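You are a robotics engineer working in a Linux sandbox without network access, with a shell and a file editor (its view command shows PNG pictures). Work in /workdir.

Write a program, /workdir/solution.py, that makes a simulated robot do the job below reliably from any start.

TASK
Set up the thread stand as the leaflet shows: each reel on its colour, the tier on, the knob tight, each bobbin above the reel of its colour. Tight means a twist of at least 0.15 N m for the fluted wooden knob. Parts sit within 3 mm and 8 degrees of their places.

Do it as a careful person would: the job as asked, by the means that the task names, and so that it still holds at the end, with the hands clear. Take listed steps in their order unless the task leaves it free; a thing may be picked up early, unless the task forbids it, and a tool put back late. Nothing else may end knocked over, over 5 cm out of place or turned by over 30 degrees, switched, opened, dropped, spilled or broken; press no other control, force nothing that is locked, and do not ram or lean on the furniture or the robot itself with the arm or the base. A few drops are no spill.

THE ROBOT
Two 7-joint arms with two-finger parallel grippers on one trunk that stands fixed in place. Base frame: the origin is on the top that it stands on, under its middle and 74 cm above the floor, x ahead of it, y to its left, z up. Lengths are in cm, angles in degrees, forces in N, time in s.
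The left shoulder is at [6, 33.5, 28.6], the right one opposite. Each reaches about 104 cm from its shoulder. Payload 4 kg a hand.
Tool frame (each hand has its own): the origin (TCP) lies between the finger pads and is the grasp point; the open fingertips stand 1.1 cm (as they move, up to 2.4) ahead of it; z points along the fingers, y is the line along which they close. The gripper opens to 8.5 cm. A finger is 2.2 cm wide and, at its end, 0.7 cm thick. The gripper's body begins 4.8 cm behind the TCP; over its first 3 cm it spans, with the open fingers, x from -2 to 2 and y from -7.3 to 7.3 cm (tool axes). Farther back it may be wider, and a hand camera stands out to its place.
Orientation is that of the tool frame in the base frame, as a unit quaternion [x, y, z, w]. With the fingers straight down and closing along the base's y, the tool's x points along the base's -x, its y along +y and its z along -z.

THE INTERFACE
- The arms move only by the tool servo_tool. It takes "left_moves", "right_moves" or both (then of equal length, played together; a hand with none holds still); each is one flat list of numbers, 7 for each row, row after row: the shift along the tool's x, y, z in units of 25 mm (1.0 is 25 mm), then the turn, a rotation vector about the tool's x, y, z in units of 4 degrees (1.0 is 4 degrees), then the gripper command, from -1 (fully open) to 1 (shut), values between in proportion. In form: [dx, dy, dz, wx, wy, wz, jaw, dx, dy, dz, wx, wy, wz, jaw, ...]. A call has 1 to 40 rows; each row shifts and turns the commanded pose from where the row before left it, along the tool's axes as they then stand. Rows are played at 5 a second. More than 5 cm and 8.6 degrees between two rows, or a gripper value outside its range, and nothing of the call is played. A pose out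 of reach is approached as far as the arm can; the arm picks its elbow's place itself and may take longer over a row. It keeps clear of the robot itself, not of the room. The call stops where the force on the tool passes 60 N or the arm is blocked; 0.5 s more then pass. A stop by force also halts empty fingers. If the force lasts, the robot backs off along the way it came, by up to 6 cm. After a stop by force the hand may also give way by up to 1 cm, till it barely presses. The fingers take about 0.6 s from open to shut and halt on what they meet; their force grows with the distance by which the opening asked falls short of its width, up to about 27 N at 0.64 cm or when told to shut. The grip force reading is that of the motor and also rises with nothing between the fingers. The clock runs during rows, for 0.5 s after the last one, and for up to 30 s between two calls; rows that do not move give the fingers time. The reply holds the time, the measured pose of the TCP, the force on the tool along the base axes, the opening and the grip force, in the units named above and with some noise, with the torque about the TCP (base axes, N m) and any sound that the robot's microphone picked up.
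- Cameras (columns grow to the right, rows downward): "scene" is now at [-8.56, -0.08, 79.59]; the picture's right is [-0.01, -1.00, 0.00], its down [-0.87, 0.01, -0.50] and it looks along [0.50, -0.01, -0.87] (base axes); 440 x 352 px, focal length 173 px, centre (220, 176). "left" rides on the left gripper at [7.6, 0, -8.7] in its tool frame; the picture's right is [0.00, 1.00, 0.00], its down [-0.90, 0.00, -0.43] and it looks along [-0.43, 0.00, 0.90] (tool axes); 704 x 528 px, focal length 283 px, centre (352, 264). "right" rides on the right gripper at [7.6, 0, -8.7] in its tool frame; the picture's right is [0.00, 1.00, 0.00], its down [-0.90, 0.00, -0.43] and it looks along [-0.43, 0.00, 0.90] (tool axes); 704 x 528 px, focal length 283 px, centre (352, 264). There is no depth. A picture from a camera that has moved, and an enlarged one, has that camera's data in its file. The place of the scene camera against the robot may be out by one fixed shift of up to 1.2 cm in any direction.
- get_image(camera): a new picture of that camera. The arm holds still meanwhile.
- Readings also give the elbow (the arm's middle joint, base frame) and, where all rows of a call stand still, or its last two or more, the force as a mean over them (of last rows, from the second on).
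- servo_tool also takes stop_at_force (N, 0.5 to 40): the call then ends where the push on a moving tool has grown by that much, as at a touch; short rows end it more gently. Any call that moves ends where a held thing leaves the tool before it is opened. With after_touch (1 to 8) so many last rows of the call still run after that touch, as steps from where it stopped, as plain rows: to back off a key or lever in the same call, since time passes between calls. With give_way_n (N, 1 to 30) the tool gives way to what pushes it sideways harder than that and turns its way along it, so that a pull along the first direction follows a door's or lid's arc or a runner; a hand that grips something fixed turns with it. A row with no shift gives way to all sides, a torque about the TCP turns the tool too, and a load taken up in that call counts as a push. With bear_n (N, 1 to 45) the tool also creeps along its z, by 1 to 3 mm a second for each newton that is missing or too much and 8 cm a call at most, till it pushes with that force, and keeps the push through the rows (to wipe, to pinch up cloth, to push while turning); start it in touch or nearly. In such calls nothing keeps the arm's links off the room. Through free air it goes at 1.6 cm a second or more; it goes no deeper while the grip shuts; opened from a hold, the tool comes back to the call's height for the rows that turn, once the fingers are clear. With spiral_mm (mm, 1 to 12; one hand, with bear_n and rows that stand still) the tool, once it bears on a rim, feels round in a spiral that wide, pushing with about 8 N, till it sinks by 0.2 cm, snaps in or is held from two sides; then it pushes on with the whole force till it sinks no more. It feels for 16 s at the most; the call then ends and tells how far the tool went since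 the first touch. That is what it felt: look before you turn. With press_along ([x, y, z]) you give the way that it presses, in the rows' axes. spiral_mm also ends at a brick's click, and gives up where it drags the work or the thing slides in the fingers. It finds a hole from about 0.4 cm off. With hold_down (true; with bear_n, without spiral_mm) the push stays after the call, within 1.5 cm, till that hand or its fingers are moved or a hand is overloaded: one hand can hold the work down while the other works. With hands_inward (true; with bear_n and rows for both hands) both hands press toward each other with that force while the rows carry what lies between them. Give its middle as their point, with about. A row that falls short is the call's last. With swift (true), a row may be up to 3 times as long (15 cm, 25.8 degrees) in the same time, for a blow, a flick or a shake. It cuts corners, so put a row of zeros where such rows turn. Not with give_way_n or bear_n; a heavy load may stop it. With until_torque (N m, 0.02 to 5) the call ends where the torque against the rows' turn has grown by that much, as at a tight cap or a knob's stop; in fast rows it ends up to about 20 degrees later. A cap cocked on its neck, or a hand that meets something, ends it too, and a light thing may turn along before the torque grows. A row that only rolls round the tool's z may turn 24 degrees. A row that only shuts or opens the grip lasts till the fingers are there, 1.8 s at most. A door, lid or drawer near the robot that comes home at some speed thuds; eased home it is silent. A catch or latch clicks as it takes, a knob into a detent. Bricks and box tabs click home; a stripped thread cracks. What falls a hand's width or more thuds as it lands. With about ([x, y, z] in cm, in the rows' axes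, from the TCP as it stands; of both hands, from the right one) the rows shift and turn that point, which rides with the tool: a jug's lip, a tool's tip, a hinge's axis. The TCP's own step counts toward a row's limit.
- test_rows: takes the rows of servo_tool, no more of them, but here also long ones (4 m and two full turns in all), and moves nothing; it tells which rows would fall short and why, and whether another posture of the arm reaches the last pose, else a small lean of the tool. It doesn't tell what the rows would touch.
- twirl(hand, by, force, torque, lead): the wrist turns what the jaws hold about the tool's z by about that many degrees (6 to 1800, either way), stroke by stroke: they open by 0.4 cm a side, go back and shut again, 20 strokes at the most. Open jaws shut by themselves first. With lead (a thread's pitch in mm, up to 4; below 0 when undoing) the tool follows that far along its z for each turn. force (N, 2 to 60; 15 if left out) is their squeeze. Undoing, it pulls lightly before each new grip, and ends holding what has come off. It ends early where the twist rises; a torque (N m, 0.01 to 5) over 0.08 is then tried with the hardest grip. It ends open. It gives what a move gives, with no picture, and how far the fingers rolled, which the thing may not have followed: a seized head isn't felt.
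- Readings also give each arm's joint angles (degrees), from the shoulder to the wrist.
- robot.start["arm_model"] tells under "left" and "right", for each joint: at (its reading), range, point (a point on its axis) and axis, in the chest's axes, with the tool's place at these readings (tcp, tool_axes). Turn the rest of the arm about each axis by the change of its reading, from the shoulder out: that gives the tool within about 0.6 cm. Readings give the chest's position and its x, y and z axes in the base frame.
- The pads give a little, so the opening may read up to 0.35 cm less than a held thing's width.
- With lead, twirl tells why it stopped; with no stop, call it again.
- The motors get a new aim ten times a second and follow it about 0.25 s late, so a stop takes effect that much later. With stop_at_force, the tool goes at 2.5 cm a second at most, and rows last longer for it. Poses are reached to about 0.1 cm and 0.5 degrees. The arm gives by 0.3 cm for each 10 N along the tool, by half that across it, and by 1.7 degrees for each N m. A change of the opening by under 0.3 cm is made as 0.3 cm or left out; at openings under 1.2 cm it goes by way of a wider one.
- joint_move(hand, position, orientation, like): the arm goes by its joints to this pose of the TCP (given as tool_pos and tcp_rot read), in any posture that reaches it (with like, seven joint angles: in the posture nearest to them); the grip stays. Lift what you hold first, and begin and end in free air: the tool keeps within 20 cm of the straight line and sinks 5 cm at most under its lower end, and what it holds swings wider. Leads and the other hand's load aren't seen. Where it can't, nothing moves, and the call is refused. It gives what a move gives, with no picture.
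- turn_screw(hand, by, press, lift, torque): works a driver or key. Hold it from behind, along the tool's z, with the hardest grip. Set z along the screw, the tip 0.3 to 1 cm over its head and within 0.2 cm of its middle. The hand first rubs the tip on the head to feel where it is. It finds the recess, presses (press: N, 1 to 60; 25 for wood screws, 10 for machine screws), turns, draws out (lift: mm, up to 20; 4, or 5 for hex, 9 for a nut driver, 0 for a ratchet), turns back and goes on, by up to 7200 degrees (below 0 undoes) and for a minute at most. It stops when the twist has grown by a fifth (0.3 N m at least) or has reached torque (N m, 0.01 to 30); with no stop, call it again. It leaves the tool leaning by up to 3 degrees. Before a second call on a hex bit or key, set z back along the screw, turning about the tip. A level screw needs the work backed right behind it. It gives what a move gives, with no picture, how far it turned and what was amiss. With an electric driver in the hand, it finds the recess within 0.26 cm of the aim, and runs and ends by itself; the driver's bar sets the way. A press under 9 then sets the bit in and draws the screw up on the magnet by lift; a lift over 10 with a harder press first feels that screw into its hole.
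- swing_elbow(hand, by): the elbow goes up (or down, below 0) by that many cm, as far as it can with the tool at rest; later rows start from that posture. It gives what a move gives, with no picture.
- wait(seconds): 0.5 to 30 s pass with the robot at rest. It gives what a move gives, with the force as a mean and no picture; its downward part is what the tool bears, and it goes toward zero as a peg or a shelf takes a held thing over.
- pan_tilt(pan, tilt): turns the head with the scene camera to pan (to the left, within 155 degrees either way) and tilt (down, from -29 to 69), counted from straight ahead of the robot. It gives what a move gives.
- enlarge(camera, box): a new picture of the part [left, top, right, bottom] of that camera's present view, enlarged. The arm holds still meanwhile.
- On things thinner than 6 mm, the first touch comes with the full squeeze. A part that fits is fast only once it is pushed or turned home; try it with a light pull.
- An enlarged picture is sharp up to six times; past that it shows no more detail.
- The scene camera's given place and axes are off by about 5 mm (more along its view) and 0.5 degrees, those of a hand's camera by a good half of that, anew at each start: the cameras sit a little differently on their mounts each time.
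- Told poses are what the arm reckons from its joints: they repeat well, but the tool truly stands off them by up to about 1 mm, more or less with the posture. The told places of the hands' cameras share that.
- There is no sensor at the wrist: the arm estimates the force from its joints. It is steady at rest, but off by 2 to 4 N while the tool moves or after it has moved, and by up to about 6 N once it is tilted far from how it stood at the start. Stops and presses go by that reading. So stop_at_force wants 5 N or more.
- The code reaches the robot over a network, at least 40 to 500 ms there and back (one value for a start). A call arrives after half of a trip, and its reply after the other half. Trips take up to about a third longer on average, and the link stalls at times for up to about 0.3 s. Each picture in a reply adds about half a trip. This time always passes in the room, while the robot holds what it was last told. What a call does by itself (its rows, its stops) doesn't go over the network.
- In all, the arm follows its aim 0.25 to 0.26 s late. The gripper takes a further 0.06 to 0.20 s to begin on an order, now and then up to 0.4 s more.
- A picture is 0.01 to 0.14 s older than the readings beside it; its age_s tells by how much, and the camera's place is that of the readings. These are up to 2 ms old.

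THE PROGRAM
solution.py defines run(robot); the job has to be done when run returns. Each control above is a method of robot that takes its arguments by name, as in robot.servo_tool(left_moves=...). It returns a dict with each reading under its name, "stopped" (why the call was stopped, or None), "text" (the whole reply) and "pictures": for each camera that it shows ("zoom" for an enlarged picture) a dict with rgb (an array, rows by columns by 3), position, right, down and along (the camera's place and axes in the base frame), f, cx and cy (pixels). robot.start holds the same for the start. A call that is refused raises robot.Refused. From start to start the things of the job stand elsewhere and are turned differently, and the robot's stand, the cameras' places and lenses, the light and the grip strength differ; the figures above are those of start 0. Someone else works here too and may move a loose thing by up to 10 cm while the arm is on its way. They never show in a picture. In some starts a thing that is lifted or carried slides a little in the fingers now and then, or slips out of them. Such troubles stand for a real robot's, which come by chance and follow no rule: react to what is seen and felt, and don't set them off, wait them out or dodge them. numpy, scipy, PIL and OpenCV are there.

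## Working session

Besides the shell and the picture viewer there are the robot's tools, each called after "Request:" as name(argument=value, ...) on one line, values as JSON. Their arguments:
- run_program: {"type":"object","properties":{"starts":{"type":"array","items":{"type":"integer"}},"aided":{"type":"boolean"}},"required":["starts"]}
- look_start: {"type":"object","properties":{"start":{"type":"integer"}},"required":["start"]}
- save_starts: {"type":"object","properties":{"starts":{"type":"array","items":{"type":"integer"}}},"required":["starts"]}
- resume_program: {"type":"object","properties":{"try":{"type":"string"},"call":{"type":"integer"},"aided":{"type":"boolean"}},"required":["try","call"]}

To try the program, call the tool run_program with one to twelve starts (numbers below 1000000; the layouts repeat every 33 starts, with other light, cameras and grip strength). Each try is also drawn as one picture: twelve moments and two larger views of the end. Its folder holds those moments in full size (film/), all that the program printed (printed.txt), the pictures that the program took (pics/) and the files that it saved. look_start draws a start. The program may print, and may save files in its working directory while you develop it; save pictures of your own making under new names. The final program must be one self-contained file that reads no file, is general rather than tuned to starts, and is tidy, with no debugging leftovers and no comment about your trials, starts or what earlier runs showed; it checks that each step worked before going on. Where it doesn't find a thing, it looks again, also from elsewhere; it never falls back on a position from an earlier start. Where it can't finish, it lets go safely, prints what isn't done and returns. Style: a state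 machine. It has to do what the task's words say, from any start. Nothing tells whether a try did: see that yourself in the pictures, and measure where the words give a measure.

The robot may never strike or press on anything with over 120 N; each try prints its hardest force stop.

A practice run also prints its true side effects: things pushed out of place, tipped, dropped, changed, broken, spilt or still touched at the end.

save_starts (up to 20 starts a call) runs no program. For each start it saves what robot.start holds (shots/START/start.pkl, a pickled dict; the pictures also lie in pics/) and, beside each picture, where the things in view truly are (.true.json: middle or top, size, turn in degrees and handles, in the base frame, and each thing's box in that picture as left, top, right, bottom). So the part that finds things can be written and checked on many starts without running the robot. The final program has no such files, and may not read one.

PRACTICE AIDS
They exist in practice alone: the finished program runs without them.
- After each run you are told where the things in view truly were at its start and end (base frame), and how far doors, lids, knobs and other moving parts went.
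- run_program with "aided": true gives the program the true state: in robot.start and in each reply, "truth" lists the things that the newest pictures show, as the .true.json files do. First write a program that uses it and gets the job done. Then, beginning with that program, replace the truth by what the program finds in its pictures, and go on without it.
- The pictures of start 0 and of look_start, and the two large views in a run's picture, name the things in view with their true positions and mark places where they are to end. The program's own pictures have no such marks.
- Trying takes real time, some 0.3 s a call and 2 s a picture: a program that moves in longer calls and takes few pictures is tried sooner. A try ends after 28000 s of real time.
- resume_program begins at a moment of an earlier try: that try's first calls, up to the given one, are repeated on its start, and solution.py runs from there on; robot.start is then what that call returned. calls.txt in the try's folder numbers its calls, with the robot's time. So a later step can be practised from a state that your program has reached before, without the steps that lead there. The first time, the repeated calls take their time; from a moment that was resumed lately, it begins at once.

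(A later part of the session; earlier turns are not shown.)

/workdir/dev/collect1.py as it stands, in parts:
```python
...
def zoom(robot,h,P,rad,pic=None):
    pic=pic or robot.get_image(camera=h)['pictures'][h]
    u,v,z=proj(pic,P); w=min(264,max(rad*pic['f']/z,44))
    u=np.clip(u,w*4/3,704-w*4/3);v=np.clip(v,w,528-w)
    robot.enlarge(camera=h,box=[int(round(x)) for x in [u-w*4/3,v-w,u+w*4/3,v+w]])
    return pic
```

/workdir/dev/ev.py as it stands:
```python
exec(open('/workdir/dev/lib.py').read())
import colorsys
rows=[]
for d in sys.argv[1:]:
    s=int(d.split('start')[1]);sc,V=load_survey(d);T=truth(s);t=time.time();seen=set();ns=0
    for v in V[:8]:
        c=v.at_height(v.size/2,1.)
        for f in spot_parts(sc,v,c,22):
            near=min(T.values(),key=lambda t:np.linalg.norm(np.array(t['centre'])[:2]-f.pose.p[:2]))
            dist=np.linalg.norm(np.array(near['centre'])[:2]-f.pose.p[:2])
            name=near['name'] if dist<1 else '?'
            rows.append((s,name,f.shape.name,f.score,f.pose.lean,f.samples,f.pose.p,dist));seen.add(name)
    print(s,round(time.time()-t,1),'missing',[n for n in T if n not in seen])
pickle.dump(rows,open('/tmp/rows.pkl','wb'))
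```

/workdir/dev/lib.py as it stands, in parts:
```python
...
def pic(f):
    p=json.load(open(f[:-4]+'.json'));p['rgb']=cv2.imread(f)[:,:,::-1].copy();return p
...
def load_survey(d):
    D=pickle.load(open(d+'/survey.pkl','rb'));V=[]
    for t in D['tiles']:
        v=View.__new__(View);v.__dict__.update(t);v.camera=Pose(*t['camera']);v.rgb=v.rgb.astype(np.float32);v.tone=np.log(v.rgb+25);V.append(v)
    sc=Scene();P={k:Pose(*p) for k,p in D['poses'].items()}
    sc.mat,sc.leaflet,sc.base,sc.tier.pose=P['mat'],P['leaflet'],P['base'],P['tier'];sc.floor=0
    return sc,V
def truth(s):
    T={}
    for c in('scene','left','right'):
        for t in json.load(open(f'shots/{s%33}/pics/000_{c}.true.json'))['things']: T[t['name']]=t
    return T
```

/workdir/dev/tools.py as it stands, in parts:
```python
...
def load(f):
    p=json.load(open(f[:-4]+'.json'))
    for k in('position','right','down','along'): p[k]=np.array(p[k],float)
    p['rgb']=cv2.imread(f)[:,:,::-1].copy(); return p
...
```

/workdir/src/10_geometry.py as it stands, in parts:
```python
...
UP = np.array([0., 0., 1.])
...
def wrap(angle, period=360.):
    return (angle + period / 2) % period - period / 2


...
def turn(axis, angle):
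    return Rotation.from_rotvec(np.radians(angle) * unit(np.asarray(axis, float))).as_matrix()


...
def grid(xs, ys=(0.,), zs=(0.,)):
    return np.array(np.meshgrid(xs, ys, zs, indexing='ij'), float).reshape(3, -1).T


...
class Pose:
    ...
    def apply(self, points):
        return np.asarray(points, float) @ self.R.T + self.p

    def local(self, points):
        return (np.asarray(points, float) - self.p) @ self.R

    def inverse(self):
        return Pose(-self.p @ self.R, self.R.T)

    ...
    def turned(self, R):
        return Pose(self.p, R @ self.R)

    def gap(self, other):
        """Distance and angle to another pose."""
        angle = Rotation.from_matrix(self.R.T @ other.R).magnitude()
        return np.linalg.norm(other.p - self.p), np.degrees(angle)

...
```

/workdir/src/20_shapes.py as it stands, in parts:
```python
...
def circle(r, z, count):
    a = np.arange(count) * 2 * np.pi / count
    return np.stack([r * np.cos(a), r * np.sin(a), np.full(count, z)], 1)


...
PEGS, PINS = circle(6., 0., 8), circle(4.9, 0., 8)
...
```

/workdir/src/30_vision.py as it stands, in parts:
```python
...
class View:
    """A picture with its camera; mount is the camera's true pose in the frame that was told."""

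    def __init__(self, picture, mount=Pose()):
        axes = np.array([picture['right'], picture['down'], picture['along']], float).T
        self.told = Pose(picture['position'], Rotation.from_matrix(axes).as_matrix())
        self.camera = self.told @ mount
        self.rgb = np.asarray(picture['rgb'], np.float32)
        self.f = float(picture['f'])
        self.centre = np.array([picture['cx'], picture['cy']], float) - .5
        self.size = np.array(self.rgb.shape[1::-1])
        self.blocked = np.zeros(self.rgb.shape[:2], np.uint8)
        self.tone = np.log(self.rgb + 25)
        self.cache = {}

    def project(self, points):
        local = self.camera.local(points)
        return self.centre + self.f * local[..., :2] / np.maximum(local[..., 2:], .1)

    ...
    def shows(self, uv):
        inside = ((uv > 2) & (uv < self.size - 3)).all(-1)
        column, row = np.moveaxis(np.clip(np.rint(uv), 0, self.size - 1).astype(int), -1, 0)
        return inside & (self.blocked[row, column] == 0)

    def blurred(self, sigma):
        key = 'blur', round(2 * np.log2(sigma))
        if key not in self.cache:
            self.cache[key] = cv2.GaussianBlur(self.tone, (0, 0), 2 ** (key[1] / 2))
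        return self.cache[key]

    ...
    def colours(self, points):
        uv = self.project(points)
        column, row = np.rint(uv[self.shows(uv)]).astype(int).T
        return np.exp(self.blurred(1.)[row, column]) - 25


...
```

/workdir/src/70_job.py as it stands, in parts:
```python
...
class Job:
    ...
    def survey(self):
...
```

```bash
cd /workdir && cat > /tmp/c.py <<'E'
exec(open('/workdir/dev/lib.py').read())
out=[]
for d in ['runs/012_start0']+sorted(glob.glob('runs/013_start*')):
    s=int(d.split('start')[1]);sc,V=load_survey(d);T=truth(s)
    Z=sorted(glob.glob(d+'/pics/*zoom.png'));ref={}
    order=['red','orange','yellow','green','blue','purple','pink','black']
    base=Pose(sc.base.p,turn(UP,sc.base.yaw+45*round(wrap(T['thread stand base']['yaw']-90-sc.base.yaw)/45)))
    for side,fs in (('left',Z[:3]),('right',Z[3:6])):
        vs=[View(pic(f)) for f in fs]
        wood=np.median(np.vstack([v.colours(base.apply(circle(3.2,1.6,24))) for v in vs]),0)
        pat=[np.median(np.vstack([v.colours(base.apply(p+circle(1.1,1.6,12))) for v in vs]),0) for p in PEGS]
        mat=np.median(np.vstack([v.colours(base.apply(circle(9.8,0,24))) for v in vs]),0)
        ref[side]=(wood,np.array(pat),mat)
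        print(s,side[0],wood.round(),mat.round(),' '.join('%d,%d,%d'%tuple(p/wood*[170,130,90]) for p in pat))
    # which camera took each tile
    sides=[]
    for f in Z[6:]:
        j=json.load(open(f[:-4]+'.json'));sides.append(j.get('camera',j.get('of','?')))
    out.append((s,ref,sides))
print(j)
pickle.dump(out,open('/tmp/ref.pkl','wb'))
E
python /tmp/c.py
```

```text
0 l [139. 111.  81.] [57. 66. 60.] 179,62,54 206,106,46 210,170,49 56,116,61 59,91,156 104,69,123 216,127,145 59,56,52
0 r [106.  85.  61.] [43. 50. 47.] 180,58,52 209,106,44 215,175,48 54,115,62 56,89,162 101,66,129 221,127,151 56,53,51
1 l [107.  87.  67.] [44. 53. 51.] 186,59,54 214,109,45 228,184,52 64,129,68 59,92,161 101,65,120 211,119,139 52,48,46
1 r [144. 119.  93.] [61. 70. 70.] 185,62,55 207,105,44 213,171,50 60,121,64 59,88,150 109,74,122 214,126,143 61,57,54
10 l [119.  90.  63.] [50. 54. 48.] 185,58,51 210,107,44 205,165,44 55,115,60 56,88,156 109,71,132 237,137,163 57,53,51
10 r [145. 107.  76.] [59. 63. 55.] 177,60,53 195,99,42 208,169,47 61,118,64 60,91,147 107,71,127 215,125,146 59,55,53
16 l [163. 133.  98.] [71. 82. 76.] 180,60,53 209,108,46 218,173,52 68,126,69 63,92,156 101,66,119 209,122,140 56,52,50
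16 r [155. 119.  85.] [70. 75. 67.] 185,64,56 201,104,45 211,167,50 72,131,72 64,91,153 106,67,120 223,131,151 62,56,54
18 l [118. 102.  78.] [53. 66. 65.] 187,58,52 205,103,43 220,175,53 72,132,73 62,93,159 107,70,125 233,133,157 53,50,49
18 r [140. 118.  92.] [62. 75. 73.] 181,59,52 215,112,51 221,177,54 71,134,74 64,95,157 103,68,123 208,123,139 49,46,44
22 l [147. 119.  92.] [65. 75. 72.] 180,57,50 212,108,45 217,175,54 73,133,74 67,97,164 112,74,131 223,129,149 52,48,46
22 r [131. 104.  76.] [56. 63. 58.] 175,54,47 208,107,45 213,171,51 70,131,72 66,96,159 109,72,129 216,124,145 50,47,44
26 l [142. 118.  90.] [61. 72. 71.] 179,58,52 201,106,47 205,162,49 57,110,60 55,85,146 109,70,128 227,134,154 58,54,51
26 r [164. 140. 110.] [70. 84. 83.] 182,62,56 204,103,45 210,165,50 63,118,64 61,87,143 107,71,122 217,127,142 61,57,54
27 l [143. 122.  98.] [63. 76. 78.] 171,57,51 191,97,47 226,179,55 73,142,78 63,95,159 103,66,125 206,118,136 54,50,49
27 r [182. 152. 123.] [80. 94. 94.] 179,61,53 195,102,44 212,167,50 68,125,68 65,94,150 114,73,128 219,129,142 61,56,52
30 l [144. 115.  86.] [61. 69. 65.] 183,59,52 207,107,44 215,172,49 59,116,61 61,90,154 110,73,130 221,131,150 60,56,52
30 r [142. 108.  78.] [60. 65. 59.] 175,59,53 202,103,46 211,170,49 61,118,65 61,92,159 110,71,131 219,129,150 57,52,50
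{'position': [62.13, 46.92, 40.07], 'right': [0.5881, -0.8088, -0.0], 'down': [-0.7711, -0.5607, 0.3018], 'along': [-0.2441, -0.1774, -0.9534], 'f': 604.0, 'cx': 349.9, 'cy': 482.7, 'age_s': 0.034}
```

```bash
cd /workdir && cat > /tmp/c2.py <<'E'
exec(open('/workdir/dev/lib.py').read())
import colorsys
REF={s:r for s,r,_ in pickle.load(open('/tmp/ref.pkl','rb'))}
for d in ['runs/012_start0']+sorted(glob.glob('runs/013_start*')):
    s=int(d.split('start')[1]);D=pickle.load(open(d+'/survey.pkl','rb'));sc,V=load_survey(d)
    Z=sorted(glob.glob(d+'/pics/*zoom.png'))[6:]
    M={}
    Z0=sorted(glob.glob(d+'/pics/*zoom.png'))
    mr=View(pic(Z0[5])).told.inverse()@V[-1].camera
    for t,v,f in zip(D['tiles'],V,Z+Z0[3:6]):
        m=View(pic(f)).told.inverse()@v.camera
        side='right' if m.gap(mr)[0]<.02 else 'left'
        t['gain']=np.array([160,130,96])/REF[s][side][0];print(side[0],end='')
    print(' ',s)
    pickle.dump(D,open(d+'/survey.pkl','wb'))
E
python /tmp/c2.py
python - <<'E'
s=open('/workdir/src/30_vision.py').read()
s=s.replace('''    """A picture with its camera; mount is the camera's true pose in the frame that was told."""

    def __init__(self, picture, mount=Pose()):
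''','''    """A picture with its camera: mount is its true pose in the frame told, gain undoes its colour cast."""

    def __init__(self, picture, mount=Pose(), gain=1.):
''').replace("self.camera = self.told @ mount\n        self.rgb","self.camera, self.gain = self.told @ mount, gain\n        self.rgb").replace("return np.exp(self.blurred(1.)[row, column]) - 25","return (np.exp(self.blurred(1.)[row, column]) - 25) * self.gain")
open('/workdir/src/30_vision.py','w').write(s)
E
python dev/ev.py runs/012_start0 runs/013_start* >/dev/null; python - <<'E'
import pickle,numpy as np,cv2
R=pickle.load(open('/tmp/rows.pkl','rb'))
# chroma plane and value/sat plots of all samples
W=700;im=np.full((W,2*W,3),255,np.uint8)
col=dict(red=(0,0,220),orange=(0,130,255),yellow=(0,200,220),green=(0,160,0),blue=(220,80,0),purple=(160,0,130),pink=(200,140,255))
for s,name,sh,sc,lean,S,p,d in R:
    k=name.split()[0]
    if not len(S): continue
    if sh in name and k in col and sc>.65: c=col[k]
    elif sh=='knob' and sc>.72: c=(20,60,110)
    elif name=='?' and lean==0 and sc>.66 and np.median(S)<90: c=(0,0,0)
    else: continue
    for r,g,b in S[::2]:
        u=r-(g+b)/2;v=(g-b)*.866
        cv2.circle(im,(int(W/2+u*2),int(W/2-v*2)),1,c,-1)
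        cv2.circle(im,(int(W+20+np.hypot(u,v)*3.5),int(W-10-min(r,g,b)*3.2)),1,c,-1)
cv2.drawMarker(im,(W//2,W//2),(128,128,128),0,W)
cv2.imwrite('/workdir/v/a.png',im)
E
```

```text
rrrrllllrrr  0
rrrrrlllrrr  1
rrrrrrrlrrr  10
rrrrrlllrrr  16
rrrrrrrrrrr  18
rrrrrrllrrr  22
rrrrrrrlrrr  26
rrrrrrrrrrr  27
rrrrrlllrrr  30
```

View /workdir/v/a.png

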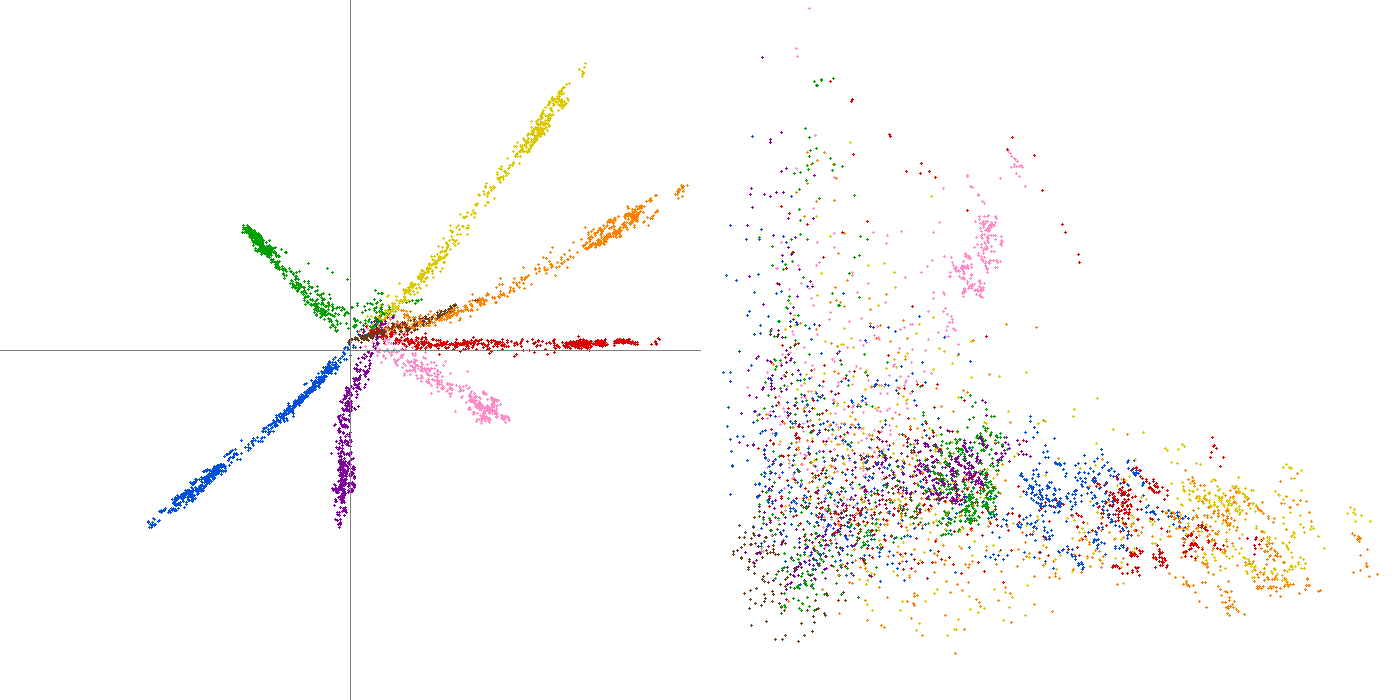

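```bash
cd /workdir && python - <<'E'
import pickle,numpy as np
R=pickle.load(open('/tmp/rows.pkl','rb'))
H=dict(red=2,orange=25,yellow=51,green=133,blue=220,purple=268,pink=336)
def feat(S):
    c=S[:,0]-S[:,1:].mean(1)+.866j*(S[:,1]-S[:,2]);top=abs(c)>=np.percentile(abs(c),55)
    m=c[top].mean();return np.degrees(np.angle(m))%360,abs(m),abs(m)/S[top].max(1).mean(),np.percentile(S.mean(1),40),np.percentile(S.mean(1),75)
import collections
G=collections.defaultdict(list)
for s,name,sh,sc,lean,S,p,d in R:
    if len(S)<5: continue
    f=feat(S);k=name.split()[0]
    if sh in name and k in H: G[k].append(((f[0]-H[k]+180)%360-180,*f[1:],sc))
    elif sh=='knob' and sc>.72: G['knob'].append((*f,sc))
    elif name=='?' and (lean<8 and sc>.65 and f[3]<70): G['black'].append((*f,sc))
    else: G['false'].append((*f,sc,s,sh,lean,name))
for k,L in G.items():
    if k!='false': print(k,len(L),*[np.percentile(np.array(L)[:,i],[0,5,50,95,100]).round(2 if i in(2,5) else 0) for i in range(6)])
print(len(G['false']))
for l in G['false']:
    if (l[1]>30 and l[2]>.38) or (l[3]<68 and l[5]>.58): print('h%d c%d s%.2f v%d/%d sc%.2f %d %s l%d %s'%l,end=' | ')
E
```

```text
blue 54 [0. 0. 2. 3. 4.] [ 79.  79.  96. 121. 132.] [0.49 0.51 0.58 0.65 0.66] [ 71.  75.  94. 117. 125.] [ 83.  93. 110. 125. 129.] [0.64 0.8  0.9  0.95 0.98]
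green 57 [-17. -10.  -3.  -2.  -1.] [16. 42. 65. 78. 80.] [0.25 0.36 0.47 0.54 0.55] [ 46.  56.  89. 111. 119.] [ 58.  80.  99. 158. 187.] [0.52 0.54 0.82 0.95 0.96]
pink 43 [-4. -3.  1.  8. 11.] [41. 57. 73. 84. 85.] [0.3  0.31 0.33 0.35 0.35] [ 87.  97. 133. 182. 188.] [ 95. 144. 170. 207. 211.] [0.56 0.63 0.9  0.96 0.97]
purple 40 [-4. -3. -1.  4.  4.] [45. 46. 65. 80. 87.] [0.34 0.35 0.45 0.5  0.5 ] [ 54.  61.  97. 113. 118.] [ 71.  96. 108. 150. 176.] [0.52 0.66 0.89 0.97 0.97]
yellow 43 [-4. -3. -2. -0.  0.] [ 74. 105. 141. 166. 183.] [0.49 0.59 0.66 0.76 0.77] [ 88.  91. 124. 153. 171.] [125. 135. 149. 164. 176.] [0.5  0.55 0.91 0.96 0.98]
red 36 [-3. -1. -1. -0.  1.] [ 64. 101. 118. 142. 153.] [0.39 0.56 0.67 0.75 0.76] [ 71.  74.  89. 117. 179.] [ 79.  83.  98. 140. 192.] [0.71 0.83 0.92 0.95 0.97]
orange 44 [-3. -3. -1.  1.  2.] [108. 117. 143. 168. 185.] [0.59 0.6  0.67 0.74 0.75] [ 68.  75. 109. 139. 142.] [ 86. 107. 126. 146. 148.] [0.62 0.68 0.93 0.96 0.97]
black 31 [ 25.  28.  50. 336. 341.] [ 0.  1.  3.  9. 17.] [0.01 0.01 0.05 0.1  0.11] [34. 36. 53. 64. 64.] [ 34.  37.  64. 111. 136.] [0.66 0.68 0.83 0.95 0.97]
knob 16 [20. 20. 22. 23. 24.] [31. 32. 40. 48. 52.] [0.31 0.32 0.38 0.45 0.47] [ 34.  38.  53.  98. 102.] [ 47.  66.  83. 109. 114.] [0.73 0.76 0.82 0.85 0.85]
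282
h22 c35 s0.40 v75/86 sc0.64 0 knob l89 ? | h37 c31 s0.29 v67/95 sc0.61 0 reel l71 ? | h33 c49 s0.37 v62/106 sc0.62 0 bobbin l83 ? | h1 c128 s0.65 v115/127 sc0.50 1 bobbin l83 ? | h39 c28 s0.27 v67/87 sc0.58 10 bobbin l89 ? | h47 c106 s0.56 v127/142 sc0.51 10 bobbin l89 ? | h2 c106 s0.62 v81/101 sc0.52 10 reel l83 ? | h20 c51 s0.47 v77/89 sc0.61 16 bobbin l0 orange cotton reel | h10 c100 s0.51 v113/136 sc0.52 16 bobbin l89 ? | h47 c115 s0.62 v77/137 sc0.56 16 reel l89 ? | h3 c97 s0.60 v61/95 sc0.52 16 reel l83 ? | h46 c112 s0.61 v76/137 sc0.56 16 reel l89 ? | h23 c121 s0.65 v119/128 sc0.51 16 knob l80 ? | h221 c93 s0.52 v128/165 sc0.53 16 reel l0 blue wound bobbin | h23 c141 s0.67 v72/124 sc0.50 18 reel l57 ? | h46 c55 s0.56 v67/75 sc0.68 18 bobbin l36 yellow cotton reel | h130 c71 s0.47 v101/106 sc0.53 18 reel l70 ? | h39 c5 s0.05 v63/86 sc0.58 18 reel l89 ? | h9 c91 s0.57 v76/111 sc0.52 18 reel l89 ? | h38 c23 s0.26 v62/72 sc0.59 18 bobbin l81 ? | h36 c26 s0.27 v63/79 sc0.67 18 bobbin l89 ? | h38 c24 s0.26 v66/82 sc0.71 18 bobbin l81 ? | h43 c13 s0.18 v49/78 sc0.69 22 reel l89 ? | h20 c51 s0.50 v70/77 sc0.66 22 bobbin l33 orange cotton reel | h25 c92 s0.55 v66/117 sc0.51 22 reel l82 ? | h4 c92 s0.62 v56/88 sc0.62 22 reel l83 ? | h44 c45 s0.47 v67/80 sc0.57 26 bobbin l33 yellow cotton reel | h34 c18 s0.29 v62/64 sc0.61 26 reel l89 ? | h39 c21 s0.23 v67/73 sc0.58 26 bobbin l89 ? | h34 c33 s0.32 v67/82 sc0.70 26 bobbin l89 ? | h26 c4 s0.07 v37/56 sc0.84 27 bobbin l38 ? | h46 c115 s0.62 v72/136 sc0.54 27 knob l89 ? | h21 c49 s0.43 v73/85 sc0.65 27 reel l0 ? | h3 c89 s0.64 v60/77 sc0.55 27 reel l89 ? | h3 c88 s0.64 v58/77 sc0.57 27 reel l89 ? | h6 c29 s0.34 v67/72 sc0.67 27 knob l89 red cotton reel | h47 c130 s0.62 v146/153 sc0.52 27 knob l82 ? | h23 c30 s0.34 v66/69 sc0.65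 27 knob l89 orange cotton reel | h25 c59 s0.51 v68/85 sc0.66 30 reel l69 orange wound bobbin | h39 c13 s0.15 v58/81 sc0.65 30 reel l89 ? | h20 c48 s0.59 v54/58 sc0.56 30 bobbin l8 orange cotton reel | h39 c14 s0.17 v58/78 sc0.62 30 reel l89 ? | h8 c88 s0.56 v73/115 sc0.54 30 reel l89 ? | h25 c56 s0.44 v75/87 sc0.50 30 reel l68 orange wound bobbin | h152 c9 s0.12 v61/76 sc0.58 30 bobbin l89 ? | 
```

```bash
cd /workdir && cat > /tmp/m.py <<'E'
exec(open('/workdir/dev/lib.py').read())
ims=[]
for d in ['runs/012_start0']+sorted(glob.glob('runs/013_start*')):
    sc,V=load_survey(d);mat=sc.mat
    if mat.local(sc.leaflet.p)[1]<0: mat=mat.turned(turn(UP,180))
    xs,ys=np.arange(-35,35,.11),np.arange(-19,19,.11)[::-1]
    P=mat.apply(grid(xs,ys,[1.1])).reshape(len(xs),len(ys),3).transpose(1,0,2)
    best=np.full(P.shape[:2],1e9);im=np.zeros(P.shape,np.float32)
    for v in V[:8]:
        uv=v.project(P).astype(np.float32);c=np.linalg.norm(uv-v.size/2,axis=2)+1e5*~v.shows(uv)
        m=c<best;best[m]=c[m];im[m]=cv2.remap(v.rgb*v.gain.astype(np.float32),uv[...,0],uv[...,1],1)[m]
    im=np.clip(im*1.3,0,255).astype(np.uint8)[:,:,::-1].copy();cv2.putText(im,d[9:],(5,15),0,.5,(0,0,255),1);ims.append(im)
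cv2.imwrite('v/a.png',np.vstack([np.hstack(ims[i:i+3]) for i in (0,3,6)]))
E
python /tmp/m.py
```

```text
(no output)
```

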